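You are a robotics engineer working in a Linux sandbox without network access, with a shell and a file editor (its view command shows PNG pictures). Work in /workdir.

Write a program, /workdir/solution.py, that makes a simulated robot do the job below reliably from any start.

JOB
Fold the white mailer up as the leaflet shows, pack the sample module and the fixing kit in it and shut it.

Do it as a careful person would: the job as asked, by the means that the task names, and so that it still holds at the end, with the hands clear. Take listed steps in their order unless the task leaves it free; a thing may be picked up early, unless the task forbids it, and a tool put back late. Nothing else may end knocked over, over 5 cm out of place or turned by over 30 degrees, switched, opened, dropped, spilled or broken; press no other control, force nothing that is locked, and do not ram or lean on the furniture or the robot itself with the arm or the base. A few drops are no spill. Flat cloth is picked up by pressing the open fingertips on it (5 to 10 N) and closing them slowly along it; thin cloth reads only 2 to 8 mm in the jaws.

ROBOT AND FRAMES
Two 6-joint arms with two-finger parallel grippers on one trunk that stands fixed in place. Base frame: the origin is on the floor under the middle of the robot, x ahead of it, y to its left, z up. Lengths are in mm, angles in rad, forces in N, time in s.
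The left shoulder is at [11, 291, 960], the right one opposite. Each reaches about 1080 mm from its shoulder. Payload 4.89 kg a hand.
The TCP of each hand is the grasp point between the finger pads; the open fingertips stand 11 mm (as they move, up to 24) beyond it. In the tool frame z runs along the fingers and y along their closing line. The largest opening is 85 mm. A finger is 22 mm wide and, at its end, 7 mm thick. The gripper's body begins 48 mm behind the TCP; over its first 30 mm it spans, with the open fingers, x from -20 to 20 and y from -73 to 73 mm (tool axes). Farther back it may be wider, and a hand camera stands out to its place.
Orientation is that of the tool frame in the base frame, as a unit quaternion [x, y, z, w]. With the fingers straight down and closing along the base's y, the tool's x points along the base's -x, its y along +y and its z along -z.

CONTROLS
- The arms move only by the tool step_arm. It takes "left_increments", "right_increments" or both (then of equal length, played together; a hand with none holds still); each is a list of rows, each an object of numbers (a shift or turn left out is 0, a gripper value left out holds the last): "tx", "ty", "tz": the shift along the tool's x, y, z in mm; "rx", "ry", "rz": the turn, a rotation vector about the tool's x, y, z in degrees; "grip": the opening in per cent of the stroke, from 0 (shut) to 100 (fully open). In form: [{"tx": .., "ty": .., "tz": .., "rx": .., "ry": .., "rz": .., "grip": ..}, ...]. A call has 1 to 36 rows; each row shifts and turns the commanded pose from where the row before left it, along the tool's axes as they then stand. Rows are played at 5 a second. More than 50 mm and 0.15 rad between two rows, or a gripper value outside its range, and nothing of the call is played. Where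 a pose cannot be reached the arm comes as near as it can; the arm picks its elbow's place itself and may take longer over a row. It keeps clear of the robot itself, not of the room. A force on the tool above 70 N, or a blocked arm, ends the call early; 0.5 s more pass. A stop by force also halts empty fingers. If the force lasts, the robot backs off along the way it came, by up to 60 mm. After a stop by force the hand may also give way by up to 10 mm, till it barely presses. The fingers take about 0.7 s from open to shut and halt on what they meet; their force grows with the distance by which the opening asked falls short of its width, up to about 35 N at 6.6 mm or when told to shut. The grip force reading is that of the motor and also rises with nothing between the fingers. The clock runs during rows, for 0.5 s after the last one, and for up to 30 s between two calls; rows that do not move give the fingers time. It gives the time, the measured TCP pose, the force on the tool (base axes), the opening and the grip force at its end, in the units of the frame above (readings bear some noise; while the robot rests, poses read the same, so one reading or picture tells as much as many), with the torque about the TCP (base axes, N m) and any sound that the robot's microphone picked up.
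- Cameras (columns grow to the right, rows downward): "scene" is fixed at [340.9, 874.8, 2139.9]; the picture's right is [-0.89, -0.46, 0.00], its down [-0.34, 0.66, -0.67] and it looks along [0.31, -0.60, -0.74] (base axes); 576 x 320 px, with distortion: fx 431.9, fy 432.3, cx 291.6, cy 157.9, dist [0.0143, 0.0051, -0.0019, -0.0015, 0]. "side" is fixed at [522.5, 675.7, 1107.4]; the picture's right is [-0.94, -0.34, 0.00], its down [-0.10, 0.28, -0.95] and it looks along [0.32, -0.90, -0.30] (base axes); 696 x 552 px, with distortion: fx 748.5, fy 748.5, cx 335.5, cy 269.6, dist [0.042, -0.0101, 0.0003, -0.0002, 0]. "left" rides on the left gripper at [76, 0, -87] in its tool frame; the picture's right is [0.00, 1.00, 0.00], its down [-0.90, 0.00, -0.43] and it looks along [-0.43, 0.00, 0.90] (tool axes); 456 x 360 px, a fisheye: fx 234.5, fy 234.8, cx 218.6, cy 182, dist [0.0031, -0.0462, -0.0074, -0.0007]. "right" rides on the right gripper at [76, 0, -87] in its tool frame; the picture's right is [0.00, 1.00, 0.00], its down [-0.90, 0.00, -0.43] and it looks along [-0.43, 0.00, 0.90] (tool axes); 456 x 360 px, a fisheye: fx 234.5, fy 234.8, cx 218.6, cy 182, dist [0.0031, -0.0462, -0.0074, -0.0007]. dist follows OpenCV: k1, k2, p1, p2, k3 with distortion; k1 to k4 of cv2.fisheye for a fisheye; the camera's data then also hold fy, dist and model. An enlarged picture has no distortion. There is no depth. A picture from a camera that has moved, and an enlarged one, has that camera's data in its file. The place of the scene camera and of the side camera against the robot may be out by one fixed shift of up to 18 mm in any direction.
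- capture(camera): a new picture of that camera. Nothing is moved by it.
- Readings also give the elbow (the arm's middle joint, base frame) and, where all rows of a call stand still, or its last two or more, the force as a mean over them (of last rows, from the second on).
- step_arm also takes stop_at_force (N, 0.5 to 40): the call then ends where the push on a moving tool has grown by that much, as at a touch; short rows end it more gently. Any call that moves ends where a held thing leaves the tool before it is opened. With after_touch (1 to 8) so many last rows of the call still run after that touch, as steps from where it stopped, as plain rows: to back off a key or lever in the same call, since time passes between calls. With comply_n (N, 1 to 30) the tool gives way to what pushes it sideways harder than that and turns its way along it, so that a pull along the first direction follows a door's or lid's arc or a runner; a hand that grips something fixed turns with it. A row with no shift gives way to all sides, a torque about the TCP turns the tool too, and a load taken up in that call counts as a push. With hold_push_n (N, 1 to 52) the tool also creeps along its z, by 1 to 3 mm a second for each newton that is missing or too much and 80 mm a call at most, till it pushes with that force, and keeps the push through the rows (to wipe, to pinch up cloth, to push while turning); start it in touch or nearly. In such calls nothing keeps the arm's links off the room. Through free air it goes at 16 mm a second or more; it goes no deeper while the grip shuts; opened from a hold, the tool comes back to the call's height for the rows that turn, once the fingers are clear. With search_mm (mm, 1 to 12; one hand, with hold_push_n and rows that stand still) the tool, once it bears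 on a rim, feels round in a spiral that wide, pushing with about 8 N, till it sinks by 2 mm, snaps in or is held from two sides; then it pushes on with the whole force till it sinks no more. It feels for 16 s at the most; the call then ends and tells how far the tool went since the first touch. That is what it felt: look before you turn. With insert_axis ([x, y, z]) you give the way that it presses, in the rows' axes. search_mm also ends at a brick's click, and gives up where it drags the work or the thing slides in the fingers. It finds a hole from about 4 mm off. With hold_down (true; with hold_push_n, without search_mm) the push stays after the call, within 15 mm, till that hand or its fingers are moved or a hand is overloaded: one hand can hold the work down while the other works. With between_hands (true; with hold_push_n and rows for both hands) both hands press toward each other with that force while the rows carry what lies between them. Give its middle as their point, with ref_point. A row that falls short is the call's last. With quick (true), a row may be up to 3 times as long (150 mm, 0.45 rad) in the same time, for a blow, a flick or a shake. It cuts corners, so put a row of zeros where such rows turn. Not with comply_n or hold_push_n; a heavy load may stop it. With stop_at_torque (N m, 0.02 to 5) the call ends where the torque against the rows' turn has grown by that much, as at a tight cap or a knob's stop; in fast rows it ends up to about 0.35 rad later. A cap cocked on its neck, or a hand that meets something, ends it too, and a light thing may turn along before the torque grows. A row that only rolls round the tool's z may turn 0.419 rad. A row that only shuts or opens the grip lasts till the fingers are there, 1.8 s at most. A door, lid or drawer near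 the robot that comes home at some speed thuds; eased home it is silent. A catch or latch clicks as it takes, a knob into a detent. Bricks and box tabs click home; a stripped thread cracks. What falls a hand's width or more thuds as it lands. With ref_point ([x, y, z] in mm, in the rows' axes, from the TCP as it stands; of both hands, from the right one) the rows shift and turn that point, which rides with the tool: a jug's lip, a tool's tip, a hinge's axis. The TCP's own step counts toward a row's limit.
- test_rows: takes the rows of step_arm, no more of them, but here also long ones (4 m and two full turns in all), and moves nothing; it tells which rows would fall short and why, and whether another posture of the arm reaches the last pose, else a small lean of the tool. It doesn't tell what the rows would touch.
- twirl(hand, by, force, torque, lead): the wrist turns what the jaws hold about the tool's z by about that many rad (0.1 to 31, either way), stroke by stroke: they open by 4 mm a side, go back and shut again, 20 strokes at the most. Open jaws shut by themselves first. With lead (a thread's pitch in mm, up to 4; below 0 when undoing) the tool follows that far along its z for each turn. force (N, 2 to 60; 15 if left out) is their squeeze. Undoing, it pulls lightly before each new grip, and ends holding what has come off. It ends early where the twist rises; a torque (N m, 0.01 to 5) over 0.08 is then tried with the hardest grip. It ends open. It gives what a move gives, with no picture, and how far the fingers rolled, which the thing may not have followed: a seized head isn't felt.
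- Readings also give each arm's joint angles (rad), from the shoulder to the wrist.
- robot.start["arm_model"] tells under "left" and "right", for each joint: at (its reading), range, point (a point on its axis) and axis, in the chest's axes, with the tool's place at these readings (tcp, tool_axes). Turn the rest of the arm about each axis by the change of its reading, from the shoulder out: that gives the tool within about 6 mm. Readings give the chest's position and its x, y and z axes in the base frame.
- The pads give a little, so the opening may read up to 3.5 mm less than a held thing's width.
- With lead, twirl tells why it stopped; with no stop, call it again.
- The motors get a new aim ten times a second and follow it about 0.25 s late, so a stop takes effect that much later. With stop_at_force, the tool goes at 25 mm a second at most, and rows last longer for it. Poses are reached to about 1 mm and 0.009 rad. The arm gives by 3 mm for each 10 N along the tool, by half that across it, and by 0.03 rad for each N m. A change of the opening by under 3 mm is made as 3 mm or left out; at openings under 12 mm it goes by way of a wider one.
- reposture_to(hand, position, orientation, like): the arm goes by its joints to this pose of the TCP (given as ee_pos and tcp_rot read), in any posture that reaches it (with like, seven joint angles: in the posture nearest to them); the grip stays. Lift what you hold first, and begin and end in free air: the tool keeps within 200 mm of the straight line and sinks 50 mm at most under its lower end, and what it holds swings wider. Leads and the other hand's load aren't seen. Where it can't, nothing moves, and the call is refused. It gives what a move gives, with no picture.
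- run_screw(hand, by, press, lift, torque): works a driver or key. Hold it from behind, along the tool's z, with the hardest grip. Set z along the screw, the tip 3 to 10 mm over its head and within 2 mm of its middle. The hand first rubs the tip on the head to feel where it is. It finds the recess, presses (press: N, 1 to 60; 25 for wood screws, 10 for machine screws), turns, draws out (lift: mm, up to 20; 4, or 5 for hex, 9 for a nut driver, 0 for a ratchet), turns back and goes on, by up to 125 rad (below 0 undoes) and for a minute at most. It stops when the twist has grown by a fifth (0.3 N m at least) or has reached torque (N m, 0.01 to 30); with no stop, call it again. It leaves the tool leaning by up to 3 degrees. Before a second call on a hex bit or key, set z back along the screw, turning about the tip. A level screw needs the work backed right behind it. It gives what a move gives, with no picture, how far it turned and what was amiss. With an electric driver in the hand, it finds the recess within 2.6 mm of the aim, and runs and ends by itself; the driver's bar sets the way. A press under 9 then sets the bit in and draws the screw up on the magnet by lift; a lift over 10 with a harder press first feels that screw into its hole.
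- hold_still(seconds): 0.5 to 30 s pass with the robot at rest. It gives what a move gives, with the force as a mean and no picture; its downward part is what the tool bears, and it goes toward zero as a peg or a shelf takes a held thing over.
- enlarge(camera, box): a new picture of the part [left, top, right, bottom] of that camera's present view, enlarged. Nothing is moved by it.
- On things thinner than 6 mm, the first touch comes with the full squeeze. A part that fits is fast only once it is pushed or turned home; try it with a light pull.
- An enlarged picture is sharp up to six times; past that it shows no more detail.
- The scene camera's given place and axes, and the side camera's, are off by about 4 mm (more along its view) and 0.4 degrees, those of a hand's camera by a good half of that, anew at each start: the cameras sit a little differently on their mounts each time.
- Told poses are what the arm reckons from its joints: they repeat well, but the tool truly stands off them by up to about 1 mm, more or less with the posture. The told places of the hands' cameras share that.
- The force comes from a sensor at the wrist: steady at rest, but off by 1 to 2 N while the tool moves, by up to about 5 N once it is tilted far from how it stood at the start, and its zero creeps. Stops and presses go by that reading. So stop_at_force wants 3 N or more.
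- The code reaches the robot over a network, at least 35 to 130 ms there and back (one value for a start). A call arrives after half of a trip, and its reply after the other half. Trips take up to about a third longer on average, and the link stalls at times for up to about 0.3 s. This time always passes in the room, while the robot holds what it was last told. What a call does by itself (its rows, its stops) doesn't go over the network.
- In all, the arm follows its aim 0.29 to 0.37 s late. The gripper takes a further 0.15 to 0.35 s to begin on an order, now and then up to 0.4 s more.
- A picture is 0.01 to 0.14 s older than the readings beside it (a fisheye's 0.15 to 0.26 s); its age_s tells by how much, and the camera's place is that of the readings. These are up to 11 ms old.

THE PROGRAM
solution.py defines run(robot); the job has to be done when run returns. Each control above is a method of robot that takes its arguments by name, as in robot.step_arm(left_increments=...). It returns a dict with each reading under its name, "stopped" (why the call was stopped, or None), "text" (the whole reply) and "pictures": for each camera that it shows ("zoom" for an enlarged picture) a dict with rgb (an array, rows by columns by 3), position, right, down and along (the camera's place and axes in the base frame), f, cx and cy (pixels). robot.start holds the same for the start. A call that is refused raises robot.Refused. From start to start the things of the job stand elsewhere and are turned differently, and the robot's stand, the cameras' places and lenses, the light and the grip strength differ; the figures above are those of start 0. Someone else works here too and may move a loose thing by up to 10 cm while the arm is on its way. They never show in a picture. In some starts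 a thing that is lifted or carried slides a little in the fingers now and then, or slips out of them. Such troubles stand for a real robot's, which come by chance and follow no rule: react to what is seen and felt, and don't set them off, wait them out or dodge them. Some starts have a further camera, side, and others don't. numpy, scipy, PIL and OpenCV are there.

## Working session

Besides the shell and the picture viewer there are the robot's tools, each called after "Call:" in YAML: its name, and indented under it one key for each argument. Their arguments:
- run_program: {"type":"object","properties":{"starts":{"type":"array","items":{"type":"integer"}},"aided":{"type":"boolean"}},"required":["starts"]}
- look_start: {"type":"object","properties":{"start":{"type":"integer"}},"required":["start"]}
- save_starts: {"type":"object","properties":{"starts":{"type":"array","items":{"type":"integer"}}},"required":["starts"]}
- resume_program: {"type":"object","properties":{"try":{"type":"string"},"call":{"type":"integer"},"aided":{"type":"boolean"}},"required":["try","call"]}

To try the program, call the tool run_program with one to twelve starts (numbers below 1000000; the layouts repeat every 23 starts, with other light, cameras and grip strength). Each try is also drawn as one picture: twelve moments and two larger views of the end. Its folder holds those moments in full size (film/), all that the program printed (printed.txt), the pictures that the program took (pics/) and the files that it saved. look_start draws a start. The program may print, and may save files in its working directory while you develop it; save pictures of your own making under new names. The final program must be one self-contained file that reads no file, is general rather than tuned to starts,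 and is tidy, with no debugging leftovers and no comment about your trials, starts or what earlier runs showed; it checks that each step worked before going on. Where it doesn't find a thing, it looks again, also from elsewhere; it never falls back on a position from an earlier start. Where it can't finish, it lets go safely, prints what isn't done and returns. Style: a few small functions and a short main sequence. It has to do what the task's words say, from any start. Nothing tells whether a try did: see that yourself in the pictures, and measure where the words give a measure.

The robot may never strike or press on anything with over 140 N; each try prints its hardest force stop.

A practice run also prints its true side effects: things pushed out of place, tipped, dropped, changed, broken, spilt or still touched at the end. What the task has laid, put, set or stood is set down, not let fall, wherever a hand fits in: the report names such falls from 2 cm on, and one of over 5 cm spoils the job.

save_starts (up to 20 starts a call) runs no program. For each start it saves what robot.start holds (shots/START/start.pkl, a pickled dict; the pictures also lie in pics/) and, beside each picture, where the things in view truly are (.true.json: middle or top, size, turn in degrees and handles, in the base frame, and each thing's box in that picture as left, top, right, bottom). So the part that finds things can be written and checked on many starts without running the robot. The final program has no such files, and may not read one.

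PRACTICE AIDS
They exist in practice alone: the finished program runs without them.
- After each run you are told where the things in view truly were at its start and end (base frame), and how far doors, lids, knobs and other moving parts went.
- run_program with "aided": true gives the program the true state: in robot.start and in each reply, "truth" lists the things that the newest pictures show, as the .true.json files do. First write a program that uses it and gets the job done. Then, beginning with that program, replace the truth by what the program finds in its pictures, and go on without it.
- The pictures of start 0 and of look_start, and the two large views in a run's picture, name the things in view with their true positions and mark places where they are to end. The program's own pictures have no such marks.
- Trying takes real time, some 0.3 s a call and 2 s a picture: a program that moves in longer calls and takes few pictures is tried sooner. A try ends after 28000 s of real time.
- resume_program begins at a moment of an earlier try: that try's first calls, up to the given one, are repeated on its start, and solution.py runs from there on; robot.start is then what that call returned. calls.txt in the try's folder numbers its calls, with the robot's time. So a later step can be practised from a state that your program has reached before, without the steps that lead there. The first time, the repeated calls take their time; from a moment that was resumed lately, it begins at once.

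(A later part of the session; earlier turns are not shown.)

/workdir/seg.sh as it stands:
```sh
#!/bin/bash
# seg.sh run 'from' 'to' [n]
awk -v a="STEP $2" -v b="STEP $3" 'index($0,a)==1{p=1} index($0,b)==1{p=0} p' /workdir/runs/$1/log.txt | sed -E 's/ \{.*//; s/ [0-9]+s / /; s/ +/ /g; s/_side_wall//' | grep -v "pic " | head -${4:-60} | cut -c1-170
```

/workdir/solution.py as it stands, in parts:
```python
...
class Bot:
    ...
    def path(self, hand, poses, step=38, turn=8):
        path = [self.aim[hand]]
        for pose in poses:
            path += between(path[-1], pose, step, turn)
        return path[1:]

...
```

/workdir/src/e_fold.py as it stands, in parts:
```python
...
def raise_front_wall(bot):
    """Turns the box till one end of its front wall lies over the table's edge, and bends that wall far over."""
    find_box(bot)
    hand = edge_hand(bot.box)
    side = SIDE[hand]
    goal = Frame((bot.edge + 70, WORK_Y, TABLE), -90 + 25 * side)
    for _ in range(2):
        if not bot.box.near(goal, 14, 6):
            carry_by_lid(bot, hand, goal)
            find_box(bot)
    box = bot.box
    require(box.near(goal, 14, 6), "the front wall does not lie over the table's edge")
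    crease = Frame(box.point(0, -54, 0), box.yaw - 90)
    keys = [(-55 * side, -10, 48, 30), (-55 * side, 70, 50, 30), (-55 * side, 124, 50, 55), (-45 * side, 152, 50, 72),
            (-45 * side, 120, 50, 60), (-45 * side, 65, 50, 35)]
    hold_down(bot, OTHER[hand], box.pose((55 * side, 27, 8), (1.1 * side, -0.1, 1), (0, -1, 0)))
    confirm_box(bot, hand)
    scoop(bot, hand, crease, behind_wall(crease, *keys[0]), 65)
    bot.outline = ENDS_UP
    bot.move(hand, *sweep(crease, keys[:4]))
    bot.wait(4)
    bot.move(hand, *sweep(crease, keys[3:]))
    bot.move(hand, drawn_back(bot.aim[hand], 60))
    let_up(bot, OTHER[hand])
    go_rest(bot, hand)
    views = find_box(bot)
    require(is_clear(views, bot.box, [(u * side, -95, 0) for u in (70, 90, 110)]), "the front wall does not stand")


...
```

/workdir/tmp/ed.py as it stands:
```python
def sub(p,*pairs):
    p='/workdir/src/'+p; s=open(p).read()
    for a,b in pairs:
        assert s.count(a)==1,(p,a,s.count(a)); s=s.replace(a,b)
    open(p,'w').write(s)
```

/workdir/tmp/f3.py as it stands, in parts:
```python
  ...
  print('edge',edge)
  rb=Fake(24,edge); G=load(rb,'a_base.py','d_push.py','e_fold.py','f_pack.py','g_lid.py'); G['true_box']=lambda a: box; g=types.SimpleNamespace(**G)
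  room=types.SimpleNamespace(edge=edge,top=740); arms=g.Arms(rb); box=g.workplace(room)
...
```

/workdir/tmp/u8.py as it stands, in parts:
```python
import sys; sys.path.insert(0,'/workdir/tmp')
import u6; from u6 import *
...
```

Call:
resume_program:
  try: "058_start220"
  call: 90
  aided: true

```text
start 220: the program ran to its end; ended at 396 s after 116 calls; force stops 0; side effects: sp box front is still touched; picture: runs/059_start220/film.png
truly, at the start (base frame, mm): white mailer middle [779.0, -307.0, 741.0], turned -9.0 degrees; sample module middle [716.0, 166.0, 752.0], turned 96.0 degrees; white mailer inside top [780.0, -303.0, 743.0], turned -9.0 degrees; fixing kit middle [717.0, -532.0, 749.0], turned -8.0 degrees; white mailer left front ear middle [649.0, -372.0, 741.0], turned to -0.0 degrees (shut 90.0, open 0.0); white mailer left lid wing middle [697.0, -120.0, 741.0], turned to 0.0 degrees (shut 90.0, open 0.0); white mailer left inner wall middle [580.0, -275.0, 741.0], turned to -0.0 degrees (shut 90.0, open 0.0); white mailer left wall top middle [615.0, -281.0, 741.0], turned to -0.0 degrees (shut 90.0, open 0.0); white mailer left outer wall middle [650.0, -286.0, 741.0], turned to -0.0 degrees (shut 90.0, open 0.0); white mailer left back ear middle [675.0, -204.0, 741.0], turned to 0.0 degrees (shut 90.0, open 0.0); white mailer tuck flap middle [819.0, -57.0, 741.0], turned to -0.0 degrees (shut 90.0, open 0.0); white mailer front wall middle [766.0, -392.0, 741.0], turned to 0.0 degrees (shut 90.0, open 0.0); white mailer lid middle [806.0, -137.0, 741.0], turned to -0.0 degrees (shut 90.0, open 0.0); white mailer back wall middle [793.0, -221.0, 741.0], turned to -0.0 degrees (shut 90.0, open 0.0)
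truly, at the end (base frame, mm): white mailer middle [709.0, -59.0, 742.0], turned -90.0 degrees; sample module middle [794.0, 282.0, 752.0], turned -180.0 degrees; white mailer inside top [713.0, -59.0, 743.0], turned -90.0 degrees; fixing kit middle [793.0, -625.0, 749.0], turned 0.0 degrees; white mailer front wall middle [647.0, -59.0, 773.0], turned to 74.8 degrees (shut 90.0, open 0.0); white mailer left front ear middle [670.0, 38.0, 778.0], turned to 85.8 degrees (shut 90.0, open 0.0); white mailer left outer wall middle [709.0, 63.0, 765.0], turned to 45.0 degrees (shut 90.0, open 0.0); white mailer left back ear middle [739.0, 37.0, 772.0], turned to 87.2 degrees (shut 90.0, open 0.0); white mailer left wall top middle [709.0, 88.0, 790.0], turned to 0.9 degrees (shut 90.0, open 0.0); white mailer back wall middle [763.0, -59.0, 774.0], turned to 90.4 degrees (shut 90.0, open 0.0); white mailer left inner wall middle [709.0, 112.0, 816.0], turned to 0.8 degrees (shut 90.0, open 0.0); white mailer right inner wall middle [710.0, -230.0, 815.0], turned to 0.9 degrees (shut 90.0, open 0.0); white mailer right front ear middle [671.0, -156.0, 778.0], turned to 86.0 degrees (shut 90.0, open 0.0); white mailer lid middle [780.0, -58.0, 856.0], turned to -18.7 degrees (shut 90.0, open 0.0); white mailer left lid wing middle [779.0, 52.0, 856.0], turned to 0.0 degrees (shut 90.0, open 0.0); white mailer right back ear middle [740.0, -155.0, 772.0], turned to 87.0 degrees (shut 90.0, open 0.0)
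truly, parts that move: white mailer left front ear turns from 90 (shut) to 0 (open) degrees: -0 at the start, -8.6 to 168.6 on the way, 85.8 at the end; white mailer left lid wing turns from 90 (shut) to 0 (open) degrees: 0 at the start, 0 to 0 on the way, 0 at the end; white mailer left inner wall turns from 90 (shut) to 0 (open) degrees: -0 at the start, -0.1 to 5.1 on the way, 0.8 at the end; white mailer left wall top turns from 90 (shut) to 0 (open) degrees: -0 at the start, -0.1 to 5.8 on the way, 0.9 at the end; white mailer left outer wall turns from 90 (shut) to 0 (open) degrees: -0 at the start, -0.2 to 92.2 on the way, 45 at the end; white mailer left back ear turns from 90 (shut) to 0 (open) degrees: 0 at the start, -72.3 to 170 on the way, 87.2 at the end; white mailer tuck flap turns from 90 (shut) to 0 (open) degrees: -0 at the start, -2.6 to -0 on the way, -0.9 at the end; white mailer front wall turns from 90 (shut) to 0 (open) degrees: 0 at the start, 0 to 139.1 on the way, 74.8 at the end
#206 END F=75 B=90 L=-19 lo=45 ro=45 lfe=86 rfe=86 lbe=87 rbe=87 box(709,-59,742;-90,0) mod(794,282,752;-180,0) kit(793,-625,749;0,0)
```

```bash
cd /workdir; ./seg.sh 059_start220 "raising the front" "folding the right ears" 60; ./seg.sh 059_start220 "raising the left" zz 60
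```

```text
STEP raising the front wall
 BOXERR uv [-1.4 0.7] 0.0
#91 find_box:426 B=100 L=20 lbe=-37 box(685,-163,741;41,0) mod(794,282,752;-180,0) kit(793,-625,749;0,0) 
 FIT BACK_UP n=2 (686,-163;41) share=0.85 err 1.3,0.4,0.0
#94 carry_by_lid:641 l F=0,-1,0 w=85.2 z=249 rbe=-37 
 FIT BACK_UP n=1 (686,-163;41) share=0.79 err 1.2,0.4,0.0
#97 carry_by_lid:643 l F=0,1,0 w=85.2 z=179 
#98 carry_by_lid:644 l F=0,0,-1 w=2.8 z=190 B=79 L=14 box(697,-177,745;41,2) 
#99 carry_by_lid:649 l F=0,0,-2 w=2.8 z=224 box(696,-175,777;41,0) 
#100 carry_by_lid:649 l F=0,0,-1 w=2.8 z=224 box(679,-144,778;6,0) 
#101 carry_by_lid:649 l F=0,0,-1 w=2.8 z=225 box(662,-106,778;-29,0) 
#102 carry_by_lid:649 l F=0,0,-1 w=2.8 z=224 box(649,-65,778;-65,0) 
#103 carry_by_lid:650 l F=-1,0,-1 w=2.8 z=193 box(649,-65,746;-65,0) 
#104 carry_by_lid:651 l F=0,0,0 w=85.2 z=193 box(650,-65,742;-65,0) 
#105 carry_by_lid:652 l F=0,0,0 w=0.0 z=290 
 FIT BACK_UP n=2 (652,-65;-65) share=1.00 err 2.0,0.3,0.3
#109 hold_down:573 r F=2,1,2 w=0.0 z=13 box(649,-61,742;-63,0) 
#110 hold_down:574 r F=-3,2,18 w=0.0 z=6 
 FIT BACK_UP n=1 (652,-63;-63) share=1.00 err 2.8,-1.5,-0.0
#113 scoop:602 l F=0,0,1 w=0.0 z=-16 
#114 scoop:603 l F=-3,-2,1 w=0.0 z=-16 F=7 
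#115 raise_front_wall:674 l F=-7,0,5 w=0.0 z=32 F=138 B=85 L=15 lfe=-6 rfe=-6 box(659,-52,741;-70,0) 
#116 raise_front_wall:675 lfe=-9 rfe=-9 
#117 raise_front_wall:676 l F=0,-1,1 w=0.0 z=42 F=80 lfe=-1 rfe=-1 
#118 raise_front_wall:677 l F=0,-1,1 w=0.0 z=76 
#119 let_up:580 r F=0,0,0 w=0.0 z=282 
#120 raise_front_wall:679 l F=0,0,-1 w=0.0 z=290 
 FIT ENDS_UP n=2 (660,-52;-70) share=1.00 err 1.2,0.3,-0.3
 CLEAR [ 3.3 9.8 16.2]
STEP setting the box square
 BOXERR uv [-0.1 -1.2] 0.3
#124 free_hands:741 l F=0,0,-1 w=0.0 z=290 r F=0,0,0 w=0.0 z=290 
 FIT ENDS_UP n=2 (661,-52;-70) share=1.00 err 1.8,0.0,-0.1
#128 take_front_wall:710 l F=0,1,0 w=60.8 z=73 
#129 take_front_wall:711 l F=0,0,0 w=60.8 z=21 
#130 take_front_wall:712 l F=0,0,0 w=2.8 z=14 F=75 
#131 bring_to_workplace:750 l F=0,0,0 w=2.8 z=20 F=72 box(708,-59,745;-90,3) 
#132 lower_box:718 l F=0,0,0 w=2.8 z=15 F=75 box(709,-59,742;-90,0) 
 FIT ENDS_UP n=1 (711,-59;-90) share=1.00 err 2.0,0.2,-0.1
STEP leaning the lid back
 BOXERR uv [-1. 0.] 0.0
#135 hold_for:760 l F=1,0,0 w=2.8 z=14 
#136 hold_for:766 r F=1,1,3 w=0.0 z=170 
#137 lean_lid_back:784 r F=1,2,3 w=85.2 z=137 
#138 lean_lid_back:785 r F=1,2,2 w=85.2 z=127 
#139 lean_lid_back:786 r F=2,1,2 w=3.2 z=127 B=80 L=7 
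#140 lean_lid_back:788 r F=4,0,5 w=3.2 z=110 B=89 L=-42 
#142 lean_lid_back:790 r F=1,1,3 w=2.8 z=125 B=93 L=-18 
#143 lean_lid_back:792 r F=2,1,3 w=0.0 z=169 B=90 
STEP raising the left wall
 BOXERR uv [-1. 0.] 0.0
#172 hold_for:760 r F=0,0,1 w=2.8 z=14 
#173 hold_for:766 l F=0,1,0 w=0.0 z=170 
#174 raise:837 l F=0,1,0 w=0.0 z=13 
#175 raise:838 r F=1,0,2 w=2.8 z=37 F=71 ro=5 rt=3 ri=2 box(708,-62,770;-90,12) 
#176 raise:839 l F=0,1,0 w=0.0 z=13 
#177 lower_box:718 r F=0,-1,2 w=3.2 z=14 F=75 lo=11 lt=6 li=5 ro=1 rt=1 box(708,-58,742;-90,0) 
#178 raise:844 l F=0,1,1 w=0.0 z=50 lo=81 lt=1 li=1 
#179 raise:846 l F=1,3,1 w=0.0 z=50 lo=92 lfe=98 lbe=99 box(709,-60,742;-90,0) STOP stopped in row 9 (left hand): the force on the tool changed 
#180 raise:848 l F=0,1,0 w=0.0 z=169 lfe=86 lbe=87 
 CLEAR [80.2 77.7 77.2]
STEP raising the right wall
 BOXERR uv [0. 0.] 0.0
#183 take_front_wall:710 l F=0,1,0 w=60.8 z=74 lo=46 
#184 take_front_wall:711 l F=0,1,0 w=60.8 z=22 
#185 take_front_wall:712 l F=-1,1,0 w=3.2 z=15 
#186 let_go:733 r F=0,0,2 w=44.0 z=16 
#187 let_go:734 r F=2,1,2 w=0.0 z=210 
#188 hold_for:766 r F=2,1,3 w=0.0 z=169 
#189 raise:837 r F=2,1,3 w=0.0 z=13 
#190 raise:838 l F=0,0,-1 w=2.8 z=38 F=67 box(709,-57,767;-90,13) 
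#191 raise:839 r F=2,1,3 w=0.0 z=13 
#192 lower_box:718 l F=0,1,1 w=2.8 z=15 F=75 B=78 ro=11 rt=6 ri=5 box(709,-60,742;-90,0) 
#193 raise:844 r F=2,0,3 w=0.0 z=49 ro=78 rt=1 ri=1 
#194 raise:846 r F=1,-1,2 w=0.0 z=49 ro=92 rfe=95 rbe=97 box(710,-58,742;-89,0) STOP stopped in row 11 (right hand): the force on the tool change 
#195 raise:848 r F=2,0,2 w=0.0 z=170 rfe=86 rbe=87 
 CLEAR [75.8 72.9 72.3]
STEP standing the back wall upright
 BOXERR uv [-1. 0.] 0.0
#198 hold_for:760 l F=0,0,-1 w=2.8 z=14 
#199 hold_for:766 r F=2,0,2 w=0.0 z=170 
#200 lean_lid_back:784 r F=1,2,3 w=85.2 z=129 
#201 lean_lid_back:785 r F=2,2,3 w=85.2 z=120 ro=45 
#202 lean_lid_back:786 r F=2,2,2 w=3.2 z=121 B=82 
#203 lean_lid_back:788 r F=5,0,4 w=3.2 z=111 B=89 L=-43 box(708,-59,742;-90,0) 
#205 lean_lid_back:790 r F=2,1,2 w=2.8 z=126 B=92 L=-18 
#206 lean_lid_back:792 r F=2,1,3 w=0.0 z=170 B=90 
PRINT END F=75 B=90 L=-19 lo=45 ro=45 lfe=86 rfe=86 lbe=87 rbe=87 box(709,-59,742;-90,0) mod(794,282,752;-180,0) kit(793,-625,749;0,0)
```

```bash
cd /workdir; for d in runs/046_start* runs/058_start2{14,16,22}; do echo "$d: $(sed -n '/STEP raising the front wall/,/STEP setting/p' $d/log.txt | sed -n '/FIT BACK_UP n=2/h; /hold_down/,$p' | grep -oE "FIT BACK_UP n=1 \([^)]*\)|(r|l) F=[-0-9,]+ w=0.0 z=3[0-9]| F=[0-9]+ |box\([^)]*\)|CLEAR.*" | tr -d '\n' | sed 's/FIT BACK_UP n=1//; s/ w=0.0//; s/,74[12]//g'| cut -c1-190)"; done
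```

```text
runs/046_start100: box(658,-62;-117,0) (657,-61;-117) F=5 r F=-6,0,6 z=34 F=141 box(661,-65;-115,0) F=81 CLEAR [16.7 25.2 29.8]
runs/046_start49: box(706,-63;-64,0) (707,-63;-63) F=5 l F=-7,2,7 z=35 F=141 box(708,-60;-65,0) F=82 CLEAR [11.  20.5 28. ]
runs/046_start59: box(654,-60;-62,0) (656,-61;-62) F=6 l F=-8,0,10 z=35 F=143 box(656,-58;-64,0) F=145  F=83 CLEAR [13.6 23.5 29.9]
runs/046_start75: box(707,-63;-117,0) (707,-62;-116) F=4 r F=-10,-4,12 z=33 F=143 box(710,-65;-115,0) F=83 CLEAR [14.2 22.3 30. ]
runs/046_start80: box(651,-59;-63,0) (652,-62;-63) F=6 l F=-8,1,8 z=35 F=143 box(653,-57;-64,0) F=83 CLEAR [10.6 18.7 26.8]
runs/046_start94: box(660,-61;-116,0) (658,-57;-116) F=4 r F=-11,-2,8 z=32 F=143 box(663,-64;-114,0) F=145  F=83 CLEAR [13.7 22.1 31. ]
runs/046_start96: box(653,-63;-117,0) (656,-63;-117) F=6 r F=-11,-3,10 z=33 F=144 box(655,-65;-116,0) F=146  F=84 CLEAR [10.8 20.3 28.2]
runs/046_start99: box(655,-62;-116,0) (655,-61;-117) F=4 r F=-11,-3,10 z=32 F=144 box(658,-65;-114,0) F=146  F=84 CLEAR [10.2 19.2 28.5]
runs/058_start214: box(657,-62;-116,0) (658,-59;-116) F=4 r F=-11,-1,9 z=33 F=143 box(660,-65;-114,0) F=83 CLEAR [14.5 21.2 30.1]
runs/058_start216: box(660,-66;-118,0) (661,-61;-118) F=4 r F=-9,-1,7 z=33 F=142 box(662,-69;-116,0) F=82 CLEAR [19.4 27.8 32.7]
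runs/058_start222: box(660,-64;-116,0) (660,-62;-116) F=4 r F=-6,-2,7 z=32 F=140 box(666,-70;-112,0) F=81 CLEAR [12.  19.7 26.7]
```

```bash
cd /workdir; python3 - <<'P'
import sys; sys.path.insert(0,'/workdir/tmp')
from ed import sub
sub('e_fold.py',('[(u * side, -95, 0) for u in (70, 90, 110)]','[(u * side, -92, 0) for u in (90, 110, 130)]'))
P
./mk.sh final; awk 'length>120 {print FILENAME":"FNR": "$0}' solution.py; rm -rf src_060; cp -r src src_060; python3 -c "import solution"
```

```text
(no output)
```

Call:
run_program:
  starts: [224,225,226,227,228,229,230,231,232,233,234,235]
  aided: false

```text
start 224: the program ran to its end; ended at 708 s after 410 calls; force stops 0; side effects: none; picture: runs/060_start224/film.png
truly, at the start (base frame, mm): white mailer middle [769.0, -137.0, 741.0], turned -152.0 degrees; sample module middle [712.0, 162.0, 752.0], turned 145.0 degrees; white mailer inside top [771.0, -141.0, 743.0], turned -152.0 degrees; fixing kit middle [739.0, -482.0, 749.0], turned -42.0 degrees; white mailer right lid wing middle [751.0, -341.0, 741.0], turned to 0.0 degrees (shut 90.0, open 0.0); white mailer front wall middle [729.0, -61.0, 741.0], turned to 0.0 degrees (shut 90.0, open 0.0); white mailer left front ear middle [835.0, -7.0, 741.0], turned to -0.0 degrees (shut 90.0, open 0.0); white mailer right back ear middle [704.0, -268.0, 741.0], turned to 0.0 degrees (shut 90.0, open 0.0); white mailer right front ear middle [624.0, -117.0, 741.0], turned to -0.0 degrees (shut 90.0, open 0.0); white mailer right inner wall middle [590.0, -231.0, 741.0], turned to -0.0 degrees (shut 90.0, open 0.0); white mailer right wall top middle [621.0, -215.0, 741.0], turned to -0.0 degrees (shut 90.0, open 0.0); white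 mailer tuck flap middle [887.0, -361.0, 741.0], turned to -0.0 degrees (shut 90.0, open 0.0); white mailer right outer wall middle [653.0, -198.0, 741.0], turned to -0.0 degrees (shut 90.0, open 0.0); white mailer lid middle [849.0, -289.0, 741.0], turned to -0.0 degrees (shut 90.0, open 0.0); white mailer back wall middle [809.0, -214.0, 741.0], turned to -0.0 degrees (shut 90.0, open 0.0); white mailer left outer wall middle [885.0, -76.0, 741.0], turned to -0.0 degrees (shut 90.0, open 0.0)
truly, at the end (base frame, mm): white mailer middle [712.0, -59.0, 741.0], turned -89.0 degrees; sample module middle [710.0, -61.0, 755.0], turned 90.0 degrees; white mailer inside top [716.0, -59.0, 743.0], turned -89.0 degrees; fixing kit middle [713.0, -58.0, 776.0], turned 90.0 degrees; white mailer left wall top middle [711.0, 36.0, 806.0], turned to 92.0 degrees (shut 90.0, open 0.0); white mailer right wall top middle [713.0, -154.0, 806.0], turned to 92.3 degrees (shut 90.0, open 0.0); white mailer left front ear middle [681.0, 36.0, 773.0], turned to 89.5 degrees (shut 90.0, open 0.0); white mailer right front ear middle [683.0, -154.0, 773.0], turned to 89.5 degrees (shut 90.0, open 0.0); white mailer left outer wall middle [711.0, 40.0, 774.0], turned to 89.6 degrees (shut 90.0, open 0.0); white mailer right outer wall middle [713.0, -157.0, 774.0], turned to 89.6 degrees (shut 90.0, open 0.0); white mailer left lid wing middle [713.0, 29.0, 781.0], turned to 89.1 degrees (shut 90.0, open 0.0); white mailer right lid wing middle [714.0, -146.0, 781.0], turned to 89.1 degrees (shut 90.0, open 0.0); white mailer left inner wall middle [711.0, 33.0, 774.0], turned to 87.4 degrees (shut 90.0, open 0.0); white mailer right inner wall middle [713.0, -150.0, 774.0], turned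 to 87.1 degrees (shut 90.0, open 0.0); white mailer left back ear middle [741.0, 37.0, 772.0], turned to 89.5 degrees (shut 90.0, open 0.0); white mailer right back ear middle [743.0, -154.0, 772.0], turned to 89.5 degrees (shut 90.0, open 0.0)
truly, parts that move: white mailer right lid wing turns from 90 (shut) to 0 (open) degrees: 0 at the start, -0.6 to 163.2 on the way, 89.1 at the end; white mailer front wall turns from 90 (shut) to 0 (open) degrees: 0 at the start, 0 to 143.9 on the way, 89.2 at the end; white mailer left front ear turns from 90 (shut) to 0 (open) degrees: -0 at the start, -20.2 to 172 on the way, 89.5 at the end; white mailer right back ear turns from 90 (shut) to 0 (open) degrees: 0 at the start, -76.9 to 172 on the way, 89.5 at the end; white mailer right front ear turns from 90 (shut) to 0 (open) degrees: -0 at the start, -20.2 to 165.8 on the way, 89.5 at the end; white mailer right inner wall turns from 90 (shut) to 0 (open) degrees: -0 at the start, -0 to 110.3 on the way, 87.1 at the end; white mailer right wall top turns from 90 (shut) to 0 (open) degrees: -0 at the start, -0 to 99.5 on the way, 92.3 at the end; white mailer tuck flap turns from 90 (shut) to 0 (open) degrees: -0 at the start, -0.5 to 127.2 on the way, 89 at the end
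Trouble with putting the sample module aside: the fingers came down on the sample module
Trouble with packing the fixing kit: stopped in row 9 (right hand): the held thing left the tool; the commanded pose is now the measured one
The mailer is folded, packed and shut.

start 225: the program ran to its end; ended at 209 s after 133 calls; force stops 0; side effects: none; picture: runs/060_start225/film.png
truly, at the start (base frame, mm): white mailer middle [761.0, -199.0, 741.0], turned -79.0 degrees; sample module middle [840.0, 97.0, 752.0], turned -158.0 degrees; white mailer inside top [765.0, -198.0, 743.0], turned -79.0 degrees; fixing kit middle [671.0, -590.0, 749.0], turned -16.0 degrees; white mailer right front ear middle [702.0, -332.0, 741.0], turned to -0.0 degrees (shut 90.0, open 0.0); white mailer left front ear middle [654.0, -99.0, 741.0], turned to -0.0 degrees (shut 90.0, open 0.0); white mailer left inner wall middle [721.0, -1.0, 741.0], turned to 0.0 degrees (shut 90.0, open 0.0); white mailer right inner wall middle [802.0, -397.0, 741.0], turned to 0.0 degrees (shut 90.0, open 0.0); white mailer left wall top middle [728.0, -35.0, 741.0], turned to 0.0 degrees (shut 90.0, open 0.0); white mailer right wall top middle [795.0, -362.0, 741.0], turned to 0.0 degrees (shut 90.0, open 0.0); white mailer right outer wall middle [787.0, -327.0, 741.0], turned to -0.0 degrees (shut 90.0, open 0.0); white mailer left outer wall middle [735.0, -70.0, 741.0], turned to -0.0 degrees (shut 90.0, open 0.0); white mailer front wall middle [677.0, -216.0, 741.0], turned to 0.0 degrees (shut 90.0, open 0.0); white mailer left back ear middle [821.0, -65.0, 741.0], turned to 0.0 degrees (shut 90.0, open 0.0); white mailer right back ear middle [868.0, -298.0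, 741.0], turned to 0.0 degrees (shut 90.0, open 0.0)
truly, at the end (base frame, mm): white mailer middle [689.0, -193.0, 741.0], turned 19.0 degrees; sample module middle [794.0, 281.0, 752.0], turned -180.0 degrees; white mailer inside top [688.0, -189.0, 743.0], turned 19.0 degrees; fixing kit middle [794.0, -624.0, 749.0], turned 1.0 degrees; white mailer left lid wing middle [570.0, -188.0, 858.0], turned to 0.0 degrees (shut 90.0, open 0.0); white mailer tuck flap middle [678.0, -161.0, 939.0], turned to 0.8 degrees (shut 90.0, open 0.0); white mailer left front ear middle [605.0, -312.0, 742.0], turned to 0.2 degrees (shut 90.0, open 0.0); white mailer left inner wall middle [498.0, -259.0, 742.0], turned to -0.0 degrees (shut 90.0, open 0.0); white mailer lid middle [675.0, -152.0, 858.0], turned to 3.1 degrees (shut 90.0, open 0.0); white mailer left wall top middle [532.0, -248.0, 741.0], turned to 0.1 degrees (shut 90.0, open 0.0); white mailer left outer wall middle [565.0, -236.0, 741.0], turned to -0.0 degrees (shut 90.0, open 0.0); white mailer left back ear middle [559.0, -170.0, 773.0], turned to -30.2 degrees (shut 90.0, open 0.0); white mailer front wall middle [718.0, -274.0, 742.0], turned to 1.0 degrees (shut 90.0, open 0.0); white mailer back wall middle [672.0, -144.0, 774.0], turned to 93.7 degrees (shut 90.0, open 0.0); white mailer right lid wing middle [780.0, -115.0, 858.0], turned to -0.0 degrees (shut 90.0, open 0.0)
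truly, parts that move: white mailer right front ear turns from 90 (shut) to 0 (open) degrees: -0 at the start, -0 to 0.2 on the way, 0.2 at the end; white mailer left front ear turns from 90 (shut) to 0 (open) degrees: -0 at the start, -0 to 0.2 on the way, 0.2 at the end; white mailer left inner wall turns from 90 (shut) to 0 (open) degrees: 0 at the start, 0 to 0 on the way, -0 at the end; white mailer right inner wall turns from 90 (shut) to 0 (open) degrees: 0 at the start, 0 to 0 on the way, -0 at the end; white mailer left wall top turns from 90 (shut) to 0 (open) degrees: 0 at the start, 0 to 0.1 on the way, 0.1 at the end; white mailer right wall top turns from 90 (shut) to 0 (open) degrees: 0 at the start, 0 to 0 on the way, 0 at the end; white mailer right outer wall turns from 90 (shut) to 0 (open) degrees: -0 at the start, -0 to 0.4 on the way, -0 at the end; white mailer left outer wall turns from 90 (shut) to 0 (open) degrees: -0 at the start, -0.1 to 0.5 on the way, -0 at the end
Trouble with raising the front wall: the left hand did not get to where it was sent
Trouble with raising the front wall: the left hand did not get to where it was sent
Trouble with raising the front wall: the left hand did not get to where it was sent
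Not done: raising the front wall, setting the box square, leaning the lid back, folding the right ears in, folding the left ears in, raising the left wall, raising the right wall, standing the back wall upright, locking the right wall, locking the left wall, packing the sample module, packing the fixing kit, folding the right wing, folding the left wing, folding the tuck flap, shutting the lid

start 226: the program ran to its end; ended at 697 s after 401 calls; force stops 0; side effects: none; picture: runs/060_start226/film.png
truly, at the start (base frame, mm): white mailer middle [795.0, -124.0, 741.0], turned -105.0 degrees; sample module middle [904.0, 220.0, 752.0], turned -173.0 degrees; white mailer inside top [798.0, -125.0, 743.0], turned -105.0 degrees; fixing kit middle [785.0, -642.0, 749.0], turned 28.0 degrees; white mailer right inner wall middle [741.0, -318.0, 741.0], turned to 0.0 degrees (shut 90.0, open 0.0); white mailer right wall top middle [750.0, -284.0, 741.0], turned to 0.0 degrees (shut 90.0, open 0.0); white mailer right front ear middle [681.0, -215.0, 741.0], turned to -0.0 degrees (shut 90.0, open 0.0); white mailer right outer wall middle [760.0, -250.0, 741.0], turned to -0.0 degrees (shut 90.0, open 0.0); white mailer right back ear middle [845.0, -261.0, 741.0], turned to 0.0 degrees (shut 90.0, open 0.0); white mailer front wall middle [711.0, -101.0, 741.0], turned to 0.0 degrees (shut 90.0, open 0.0); white mailer right lid wing middle [930.0, -276.0, 741.0], turned to 0.0 degrees (shut 90.0, open 0.0); white mailer back wall middle [878.0, -147.0, 741.0], turned to -0.0 degrees (shut 90.0, open 0.0)
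truly, at the end (base frame, mm): white mailer middle [766.0, -60.0, 741.0], turned -90.0 degrees; sample module middle [763.0, -62.0, 755.0], turned 90.0 degrees; white mailer inside top [770.0, -60.0, 743.0], turned -90.0 degrees; fixing kit middle [765.0, -60.0, 776.0], turned 91.0 degrees; white mailer right wall top middle [766.0, -155.0, 806.0], turned to 92.4 degrees (shut 90.0, open 0.0); white mailer left wall top middle [765.0, 35.0, 806.0], turned to 92.4 degrees (shut 90.0, open 0.0); white mailer right front ear middle [736.0, -155.0, 773.0], turned to 89.5 degrees (shut 90.0, open 0.0); white mailer left front ear middle [735.0, 35.0, 773.0], turned to 89.5 degrees (shut 90.0, open 0.0); white mailer right outer wall middle [766.0, -158.0, 774.0], turned to 89.6 degrees (shut 90.0, open 0.0); white mailer left outer wall middle [765.0, 39.0, 774.0], turned to 89.6 degrees (shut 90.0, open 0.0); white mailer right lid wing middle [767.0, -147.0, 781.0], turned to 89.1 degrees (shut 90.0, open 0.0); white mailer left lid wing middle [766.0, 27.0, 781.0], turned to 89.1 degrees (shut 90.0, open 0.0); white mailer right inner wall middle [766.0, -151.0, 774.0], turned to 86.9 degrees (shut 90.0, open 0.0); white mailer left inner wall middle [765.0, 31.0, 774.0], turned to 87.0 degrees (shut 90.0, open 0.0); white mailer right back ear middle [796.0, -155.0, 772.0], turned to 89.5 degrees (shut 90.0, open 0.0); white mailer left back ear middle [795.0, 35.0, 772.0], turned to 89.5 degrees (shut 90.0, open 0.0)
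truly, parts that move: white mailer right inner wall turns from 90 (shut) to 0 (open) degrees: 0 at the start, 0 to 109.5 on the way, 86.9 at the end; white mailer right wall top turns from 90 (shut) to 0 (open) degrees: 0 at the start, 0 to 99.4 on the way, 92.4 at the end; white mailer right front ear turns from 90 (shut) to 0 (open) degrees: -0 at the start, -15.6 to 167.7 on the way, 89.5 at the end; white mailer right outer wall turns from 90 (shut) to 0 (open) degrees: -0 at the start, -2.2 to 92.6 on the way, 89.6 at the end; white mailer right back ear turns from 90 (shut) to 0 (open) degrees: 0 at the start, -73.7 to 170.5 on the way, 89.5 at the end; white mailer front wall turns from 90 (shut) to 0 (open) degrees: 0 at the start, 0 to 142.2 on the way, 89.2 at the end; white mailer right lid wing turns from 90 (shut) to 0 (open) degrees: 0 at the start, -0.5 to 161.8 on the way, 89.1 at the end; white mailer back wall turns from 90 (shut) to 0 (open) degrees: -0 at the start, -0 to 161.1 on the way, 91.2 at the end
Trouble with shutting the lid: stopped in row 1 (right hand): the held thing left the tool; the commanded pose is now the measured one
Trouble with shutting the lid: stopped in row 4 (right hand): the held thing left the tool; the commanded pose is now the measured one
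The mailer is folded, packed and shut.

start 227: the program ran to its end; ended at 708 s after 382 calls; force stops 0; side effects: none; picture: runs/060_start227/film.png
truly, at the start (base frame, mm): white mailer middle [760.0, -234.0, 741.0], turned -111.0 degrees; sample module middle [802.0, 128.0, 752.0], turned -179.0 degrees; white mailer inside top [764.0, -235.0, 743.0], turned -111.0 degrees; fixing kit middle [860.0, -541.0, 749.0], turned 0.0 degrees; white mailer left front ear middle [723.0, -92.0, 741.0], turned to -0.0 degrees (shut 90.0, open 0.0); white mailer left inner wall middle [832.0, -45.0, 741.0], turned to 0.0 degrees (shut 90.0, open 0.0); white mailer left wall top middle [819.0, -78.0, 741.0], turned to 0.0 degrees (shut 90.0, open 0.0); white mailer right front ear middle [638.0, -314.0, 741.0], turned to -0.0 degrees (shut 90.0, open 0.0); white mailer left outer wall middle [807.0, -111.0, 741.0], turned to -0.0 degrees (shut 90.0, open 0.0); white mailer right inner wall middle [688.0, -423.0, 741.0], turned to 0.0 degrees (shut 90.0, open 0.0); white mailer right wall top middle [700.0, -390.0, 741.0], turned to 0.0 degrees (shut 90.0, open 0.0); white mailer front wall middle [679.0, -203.0, 741.0], turned to 0.0 degrees (shut 90.0, open 0.0); white mailer right outer wall middle [713.0, -356.0, 741.0], turned to -0.0 degrees (shut 90.0, open 0.0); white mailer left back ear middle [882.0, -153.0, 741.0], turned to 0.0 degrees (shut 90.0, open 0.0); white mailer right back ear middle [797.0, -375.0, 741.0], turned to 0.0 degrees (shut 90.0, open 0.0)
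truly, at the end (base frame, mm): white mailer middle [722.0, -58.0, 741.0], turned -90.0 degrees; sample module middle [718.0, -61.0, 755.0], turned 91.0 degrees; white mailer inside top [726.0, -58.0, 743.0], turned -90.0 degrees; fixing kit middle [723.0, -61.0, 776.0], turned 90.0 degrees; white mailer left wall top middle [721.0, 37.0, 806.0], turned to 92.7 degrees (shut 90.0, open 0.0); white mailer right wall top middle [723.0, -154.0, 806.0], turned to 91.6 degrees (shut 90.0, open 0.0); white mailer left front ear middle [691.0, 37.0, 773.0], turned to 89.5 degrees (shut 90.0, open 0.0); white mailer right front ear middle [692.0, -154.0, 773.0], turned to 89.5 degrees (shut 90.0, open 0.0); white mailer left outer wall middle [721.0, 40.0, 774.0], turned to 89.6 degrees (shut 90.0, open 0.0); white mailer right outer wall middle [723.0, -157.0, 774.0], turned to 89.6 degrees (shut 90.0, open 0.0); white mailer left lid wing middle [723.0, 29.0, 780.0], turned to 89.1 degrees (shut 90.0, open 0.0); white mailer right lid wing middle [724.0, -146.0, 780.0], turned to 89.1 degrees (shut 90.0, open 0.0); white mailer left inner wall middle [721.0, 33.0, 774.0], turned to 86.7 degrees (shut 90.0, open 0.0); white mailer right inner wall middle [723.0, -150.0, 774.0], turned to 87.8 degrees (shut 90.0, open 0.0); white mailer left back ear middle [751.0, 37.0, 772.0], turned to 89.5 degrees (shut 90.0, open 0.0); white mailer right back ear middle [752.0, -153.0, 772.0], turned to 89.5 degrees (shut 90.0, open 0.0)
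truly, parts that move: white mailer left front ear turns from 90 (shut) to 0 (open) degrees: -0 at the start, -23.3 to 171 on the way, 89.5 at the end; white mailer left inner wall turns from 90 (shut) to 0 (open) degrees: 0 at the start, 0 to 109.3 on the way, 86.7 at the end; white mailer left wall top turns from 90 (shut) to 0 (open) degrees: 0 at the start, 0 to 99.5 on the way, 92.7 at the end; white mailer right front ear turns from 90 (shut) to 0 (open) degrees: -0 at the start, -23.3 to 165.3 on the way, 89.5 at the end; white mailer left outer wall turns from 90 (shut) to 0 (open) degrees: -0 at the start, -0 to 93.2 on the way, 89.6 at the end; white mailer right inner wall turns from 90 (shut) to 0 (open) degrees: 0 at the start, 0 to 109.9 on the way, 87.8 at the end; white mailer right wall top turns from 90 (shut) to 0 (open) degrees: 0 at the start, 0 to 99.1 on the way, 91.6 at the end; white mailer front wall turns from 90 (shut) to 0 (open) degrees: 0 at the start, 0 to 145 on the way, 89.2 at the end
The mailer is folded, packed and shut.

start 228: the program ran to its end; ended at 764 s after 428 calls; force stops 0; side effects: none; picture: runs/060_start228/film.png
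truly, at the start (base frame, mm): white mailer middle [786.0, -284.0, 741.0], turned -101.0 degrees; sample module middle [870.0, 49.0, 752.0], turned -154.0 degrees; white mailer inside top [790.0, -285.0, 743.0], turned -101.0 degrees; fixing kit middle [763.0, -605.0, 749.0], turned 122.0 degrees; white mailer left inner wall middle [824.0, -85.0, 741.0], turned to 0.0 degrees (shut 90.0, open 0.0); white mailer left front ear middle [725.0, -151.0, 741.0], turned to -0.0 degrees (shut 90.0, open 0.0); white mailer left wall top middle [818.0, -120.0, 741.0], turned to 0.0 degrees (shut 90.0, open 0.0); white mailer left outer wall middle [811.0, -155.0, 741.0], turned to -0.0 degrees (shut 90.0, open 0.0); white mailer front wall middle [701.0, -267.0, 741.0], turned to 0.0 degrees (shut 90.0, open 0.0)
truly, at the end (base frame, mm): white mailer middle [719.0, -60.0, 741.0], turned -91.0 degrees; sample module middle [714.0, -63.0, 755.0], turned 89.0 degrees; white mailer inside top [723.0, -60.0, 743.0], turned -91.0 degrees; fixing kit middle [719.0, -60.0, 776.0], turned -91.0 degrees; white mailer right wall top middle [717.0, -155.0, 806.0], turned to 93.2 degrees (shut 90.0, open 0.0); white mailer left wall top middle [722.0, 35.0, 807.0], turned to 88.2 degrees (shut 90.0, open 0.0); white mailer right front ear middle [687.0, -154.0, 773.0], turned to 89.5 degrees (shut 90.0, open 0.0); white mailer left front ear middle [691.0, 36.0, 773.0], turned to 89.5 degrees (shut 90.0, open 0.0); white mailer right outer wall middle [717.0, -158.0, 774.0], turned to 89.6 degrees (shut 90.0, open 0.0); white mailer right lid wing middle [718.0, -147.0, 782.0], turned to 89.0 degrees (shut 90.0, open 0.0); white mailer left outer wall middle [722.0, 39.0, 774.0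], turned to 89.6 degrees (shut 90.0, open 0.0); white mailer right inner wall middle [717.0, -151.0, 774.0], turned to 86.2 degrees (shut 90.0, open 0.0); white mailer left lid wing middle [722.0, 28.0, 782.0], turned to 89.0 degrees (shut 90.0, open 0.0); white mailer left inner wall middle [722.0, 32.0, 775.0], turned to 91.1 degrees (shut 90.0, open 0.0); white mailer right back ear middle [747.0, -156.0, 772.0], turned to 89.5 degrees (shut 90.0, open 0.0); white mailer left back ear middle [751.0, 35.0, 772.0], turned to 89.5 degrees (shut 90.0, open 0.0)
truly, parts that move: white mailer left inner wall turns from 90 (shut) to 0 (open) degrees: 0 at the start, 0 to 110 on the way, 91.1 at the end; white mailer left front ear turns from 90 (shut) to 0 (open) degrees: -0 at the start, -23.2 to 168.2 on the way, 89.5 at the end; white mailer left wall top turns from 90 (shut) to 0 (open) degrees: 0 at the start, 0 to 99.5 on the way, 88.2 at the end; white mailer left outer wall turns from 90 (shut) to 0 (open) degrees: -0 at the start, -0 to 93 on the way, 89.6 at the end; white mailer front wall turns from 90 (shut) to 0 (open) degrees: 0 at the start, 0 to 145 on the way, 89.2 at the end; white mailer right front ear turns from 90 (shut) to 0 (open) degrees: -0 at the start, -23.2 to 166.8 on the way, 89.5 at the end; white mailer right outer wall turns from 90 (shut) to 0 (open) degrees: -0 at the start, -0.2 to 93.1 on the way, 89.6 at the end; white mailer right wall top turns from 90 (shut) to 0 (open) degrees: 0 at the start, 0 to 99.5 on the way, 93.2 at the end
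Trouble with putting the sample module aside: the fingers came down on the sample module
Drawing the left hand back: the left hand did not get to where it was sent
Trouble with locking the left wall: the side wall's tabs did not click home
The mailer is folded, packed and shut.

start 229: the program ran to its end; ended at 701 s after 389 calls; force stops 0; side effects: none; picture: runs/060_start229/film.png
truly, at the start (base frame, mm): white mailer middle [852.0, -341.0, 741.0], turned 39.0 degrees; sample module middle [889.0, 206.0, 752.0], turned -161.0 degrees; white mailer inside top [850.0, -338.0, 743.0], turned 39.0 degrees; fixing kit middle [705.0, -621.0, 749.0], turned -3.0 degrees; white mailer left inner wall middle [696.0, -469.0, 741.0], turned to 0.0 degrees (shut 90.0, open 0.0); white mailer tuck flap middle [692.0, -146.0, 741.0], turned to -0.0 degrees (shut 90.0, open 0.0); white mailer left wall top middle [723.0, -447.0, 741.0], turned to 0.0 degrees (shut 90.0, open 0.0); white mailer left back ear middle [706.0, -351.0, 741.0], turned to 0.0 degrees (shut 90.0, open 0.0); white mailer left lid wing middle [658.0, -279.0, 741.0], turned to 0.0 degrees (shut 90.0, open 0.0); white mailer left outer wall middle [751.0, -424.0, 741.0], turned to -0.0 degrees (shut 90.0, open 0.0); white mailer right lid wing middle [829.0, -138.0, 741.0], turned to 0.0 degrees (shut 90.0, open 0.0); white mailer lid middle [744.0, -208.0, 741.0], turned to -0.0 degrees (shut 90.0, open 0.0); white mailer left front ear middle [814.0, -482.0, 741.0], turned to -0.0 degrees (shut 90.0, open 0.0); white mailer back wall middle [797.0, -274.0, 741.0], turned to -0.0 degrees (shut 90.0, open 0.0); white mailer right back ear middle [890.0, -200.0, 741.0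], turned to 0.0 degrees (shut 90.0, open 0.0)
truly, at the end (base frame, mm): white mailer middle [719.0, -59.0, 741.0], turned -89.0 degrees; sample module middle [715.0, -61.0, 755.0], turned 91.0 degrees; white mailer inside top [723.0, -59.0, 743.0], turned -89.0 degrees; fixing kit middle [719.0, -59.0, 776.0], turned 91.0 degrees; white mailer left wall top middle [718.0, 36.0, 806.0], turned to 92.2 degrees (shut 90.0, open 0.0); white mailer right wall top middle [721.0, -154.0, 806.0], turned to 91.6 degrees (shut 90.0, open 0.0); white mailer left front ear middle [688.0, 36.0, 773.0], turned to 89.5 degrees (shut 90.0, open 0.0); white mailer right front ear middle [690.0, -155.0, 773.0], turned to 89.5 degrees (shut 90.0, open 0.0); white mailer left outer wall middle [718.0, 39.0, 774.0], turned to 89.6 degrees (shut 90.0, open 0.0); white mailer right outer wall middle [721.0, -158.0, 774.0], turned to 89.6 degrees (shut 90.0, open 0.0); white mailer left lid wing middle [720.0, 28.0, 781.0], turned to 89.1 degrees (shut 90.0, open 0.0); white mailer right lid wing middle [722.0, -146.0, 780.0], turned to 89.1 degrees (shut 90.0, open 0.0); white mailer left inner wall middle [718.0, 32.0, 774.0], turned to 87.1 degrees (shut 90.0, open 0.0); white mailer right inner wall middle [720.0, -150.0, 774.0], turned to 87.7 degrees (shut 90.0, open 0.0); white mailer left back ear middle [748.0, 36.0, 772.0], turned to 89.5 degrees (shut 90.0, open 0.0); white mailer right back ear middle [750.0, -154.0, 772.0], turned to 89.5 degrees (shut 90.0, open 0.0)
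truly, parts that move: white mailer left inner wall turns from 90 (shut) to 0 (open) degrees: 0 at the start, 0 to 109.5 on the way, 87.1 at the end; white mailer tuck flap turns from 90 (shut) to 0 (open) degrees: -0 at the start, -0.8 to 128.5 on the way, 88.6 at the end; white mailer left wall top turns from 90 (shut) to 0 (open) degrees: 0 at the start, 0 to 99.4 on the way, 92.2 at the end; white mailer left back ear turns from 90 (shut) to 0 (open) degrees: 0 at the start, -74.6 to 166.8 on the way, 89.5 at the end; white mailer left lid wing turns from 90 (shut) to 0 (open) degrees: 0 at the start, 0 to 161.2 on the way, 89.1 at the end; white mailer left outer wall turns from 90 (shut) to 0 (open) degrees: -0 at the start, -0.2 to 92.8 on the way, 89.6 at the end; white mailer right lid wing turns from 90 (shut) to 0 (open) degrees: 0 at the start, -0.2 to 162 on the way, 89.1 at the end; white mailer lid turns from 90 (shut) to 0 (open) degrees: -0 at the start, -42.9 to 91 on the way, 91 at the end
The mailer is folded, packed and shut.

start 230: the program ran to its end; ended at 685 s after 392 calls; force stops 0; side effects: none; picture: runs/060_start230/film.png
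truly, at the start (base frame, mm): white mailer middle [773.0, -132.0, 741.0], turned -106.0 degrees; sample module middle [839.0, 191.0, 752.0], turned 164.0 degrees; white mailer inside top [777.0, -133.0, 743.0], turned -106.0 degrees; fixing kit middle [821.0, -526.0, 749.0], turned -15.0 degrees; white mailer right inner wall middle [719.0, -327.0, 741.0], turned to 0.0 degrees (shut 90.0, open 0.0); white mailer right wall top middle [729.0, -293.0, 741.0], turned to 0.0 degrees (shut 90.0, open 0.0); white mailer right outer wall middle [738.0, -258.0, 741.0], turned to -0.0 degrees (shut 90.0, open 0.0); white mailer right front ear middle [660.0, -224.0, 741.0], turned to -0.0 degrees (shut 90.0, open 0.0); white mailer right back ear middle [824.0, -269.0, 741.0], turned to 0.0 degrees (shut 90.0, open 0.0); white mailer left front ear middle [723.0, 5.0, 741.0], turned to -0.0 degrees (shut 90.0, open 0.0); white mailer right lid wing middle [909.0, -285.0, 741.0], turned to 0.0 degrees (shut 90.0, open 0.0); white mailer front wall middle [690.0, -109.0, 741.0], turned to 0.0 degrees (shut 90.0, open 0.0); white mailer left wall top middle [818.0, 29.0, 741.0], turned to 0.0 degrees (shut 90.0, open 0.0); white mailer left inner wall middle [827.0, 63.0, 741.0], turned to 0.0 degrees (shut 90.0, open 0.0); white mailer left outer wall middle [808.0, -6.0, 741.0], turned to -0.0 degrees (shut 90.0, open 0.0)
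truly, at the end (base frame, mm): white mailer middle [716.0, -61.0, 741.0], turned -89.0 degrees; sample module middle [713.0, -58.0, 755.0], turned 91.0 degrees; white mailer inside top [720.0, -61.0, 743.0], turned -89.0 degrees; fixing kit middle [716.0, -59.0, 776.0], turned 91.0 degrees; white mailer left wall top middle [715.0, 34.0, 806.0], turned to 92.9 degrees (shut 90.0, open 0.0); white mailer right wall top middle [717.0, -156.0, 807.0], turned to 89.2 degrees (shut 90.0, open 0.0); white mailer left front ear middle [684.0, 34.0, 773.0], turned to 89.5 degrees (shut 90.0, open 0.0); white mailer right front ear middle [687.0, -156.0, 773.0], turned to 89.5 degrees (shut 90.0, open 0.0); white mailer left outer wall middle [715.0, 38.0, 774.0], turned to 89.6 degrees (shut 90.0, open 0.0); white mailer right outer wall middle [717.0, -160.0, 774.0], turned to 89.6 degrees (shut 90.0, open 0.0); white mailer left lid wing middle [716.0, 26.0, 781.0], turned to 89.1 degrees (shut 90.0, open 0.0); white mailer right lid wing middle [718.0, -148.0, 781.0], turned to 89.1 degrees (shut 90.0, open 0.0); white mailer left inner wall middle [715.0, 30.0, 774.0], turned to 86.5 degrees (shut 90.0, open 0.0); white mailer right inner wall middle [717.0, -152.0, 775.0], turned to 90.2 degrees (shut 90.0, open 0.0); white mailer left back ear middle [744.0, 34.0, 772.0], turned to 89.5 degrees (shut 90.0, open 0.0); white mailer right back ear middle [747.0, -156.0, 772.0], turned to 89.5 degrees (shut 90.0, open 0.0)
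truly, parts that move: white mailer right inner wall turns from 90 (shut) to 0 (open) degrees: 0 at the start, 0 to 109.2 on the way, 90.2 at the end; white mailer right wall top turns from 90 (shut) to 0 (open) degrees: 0 at the start, 0 to 99.4 on the way, 89.2 at the end; white mailer right outer wall turns from 90 (shut) to 0 (open) degrees: -0 at the start, -2.2 to 90.4 on the way, 89.6 at the end; white mailer right front ear turns from 90 (shut) to 0 (open) degrees: -0 at the start, -22.4 to 169.4 on the way, 89.5 at the end; white mailer right back ear turns from 90 (shut) to 0 (open) degrees: 0 at the start, -73.7 to 169.9 on the way, 89.5 at the end; white mailer left front ear turns from 90 (shut) to 0 (open) degrees: -0 at the start, -22.4 to 166.2 on the way, 89.5 at the end; white mailer right lid wing turns from 90 (shut) to 0 (open) degrees: 0 at the start, -0.5 to 160.8 on the way, 89.1 at the end; white mailer front wall turns from 90 (shut) to 0 (open) degrees: 0 at the start, 0 to 144.7 on the way, 89.2 at the end
The mailer is folded, packed and shut.

start 231: the program ran to its end; ended at 766 s after 424 calls; force stops 0; side effects: none; picture: runs/060_start231/film.png
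truly, at the start (base frame, mm): white mailer middle [764.0, -138.0, 741.0], turned -90.0 degrees; sample module middle [703.0, 186.0, 752.0], turned 27.0 degrees; white mailer inside top [768.0, -138.0, 743.0], turned -90.0 degrees; fixing kit middle [701.0, -578.0, 749.0], turned -1.0 degrees; white mailer right inner wall middle [763.0, -340.0, 741.0], turned to 0.0 degrees (shut 90.0, open 0.0); white mailer right front ear middle [678.0, -257.0, 741.0], turned to -0.0 degrees (shut 90.0, open 0.0); white mailer right wall top middle [763.0, -305.0, 741.0], turned to 0.0 degrees (shut 90.0, open 0.0); white mailer left front ear middle [679.0, -19.0, 741.0], turned to -0.0 degrees (shut 90.0, open 0.0); white mailer right outer wall middle [763.0, -269.0, 741.0], turned to -0.0 degrees (shut 90.0, open 0.0); white mailer left inner wall middle [765.0, 64.0, 741.0], turned to 0.0 degrees (shut 90.0, open 0.0); white mailer left wall top middle [765.0, 29.0, 741.0], turned to 0.0 degrees (shut 90.0, open 0.0); white mailer left outer wall middle [764.0, -7.0, 741.0], turned to -0.0 degrees (shut 90.0, open 0.0); white mailer front wall middle [678.0, -138.0, 741.0], turned to 0.0 degrees (shut 90.0, open 0.0); white mailer right back ear middle [848.0, -257.0, 741.0], turned to 0.0 degrees (shut 90.0, open 0.0)
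truly, at the end (base frame, mm): white mailer middle [714.0, -59.0, 741.0], turned -90.0 degrees; sample module middle [711.0, -60.0, 755.0], turned -90.0 degrees; white mailer inside top [718.0, -59.0, 743.0], turned -90.0 degrees; fixing kit middle [712.0, -57.0, 776.0], turned 90.0 degrees; white mailer right wall top middle [714.0, -154.0, 806.0], turned to 92.1 degrees (shut 90.0, open 0.0); white mailer left wall top middle [713.0, 36.0, 806.0], turned to 92.5 degrees (shut 90.0, open 0.0); white mailer right front ear middle [683.0, -154.0, 773.0], turned to 89.5 degrees (shut 90.0, open 0.0); white mailer left front ear middle [683.0, 36.0, 773.0], turned to 89.5 degrees (shut 90.0, open 0.0); white mailer right outer wall middle [714.0, -158.0, 774.0], turned to 89.6 degrees (shut 90.0, open 0.0); white mailer left outer wall middle [713.0, 39.0, 774.0], turned to 89.6 degrees (shut 90.0, open 0.0); white mailer right lid wing middle [715.0, -147.0, 780.0], turned to 89.1 degrees (shut 90.0, open 0.0); white mailer left lid wing middle [715.0, 28.0, 780.0], turned to 89.1 degrees (shut 90.0, open 0.0); white mailer right inner wall middle [714.0, -151.0, 774.0], turned to 87.3 degrees (shut 90.0, open 0.0); white mailer left inner wall middle [713.0, 32.0, 774.0], turned to 86.9 degrees (shut 90.0, open 0.0); white mailer right back ear middle [743.0, -154.0, 772.0], turned to 89.5 degrees (shut 90.0, open 0.0); white mailer left back ear middle [743.0, 36.0, 772.0], turned to 89.5 degrees (shut 90.0, open 0.0)
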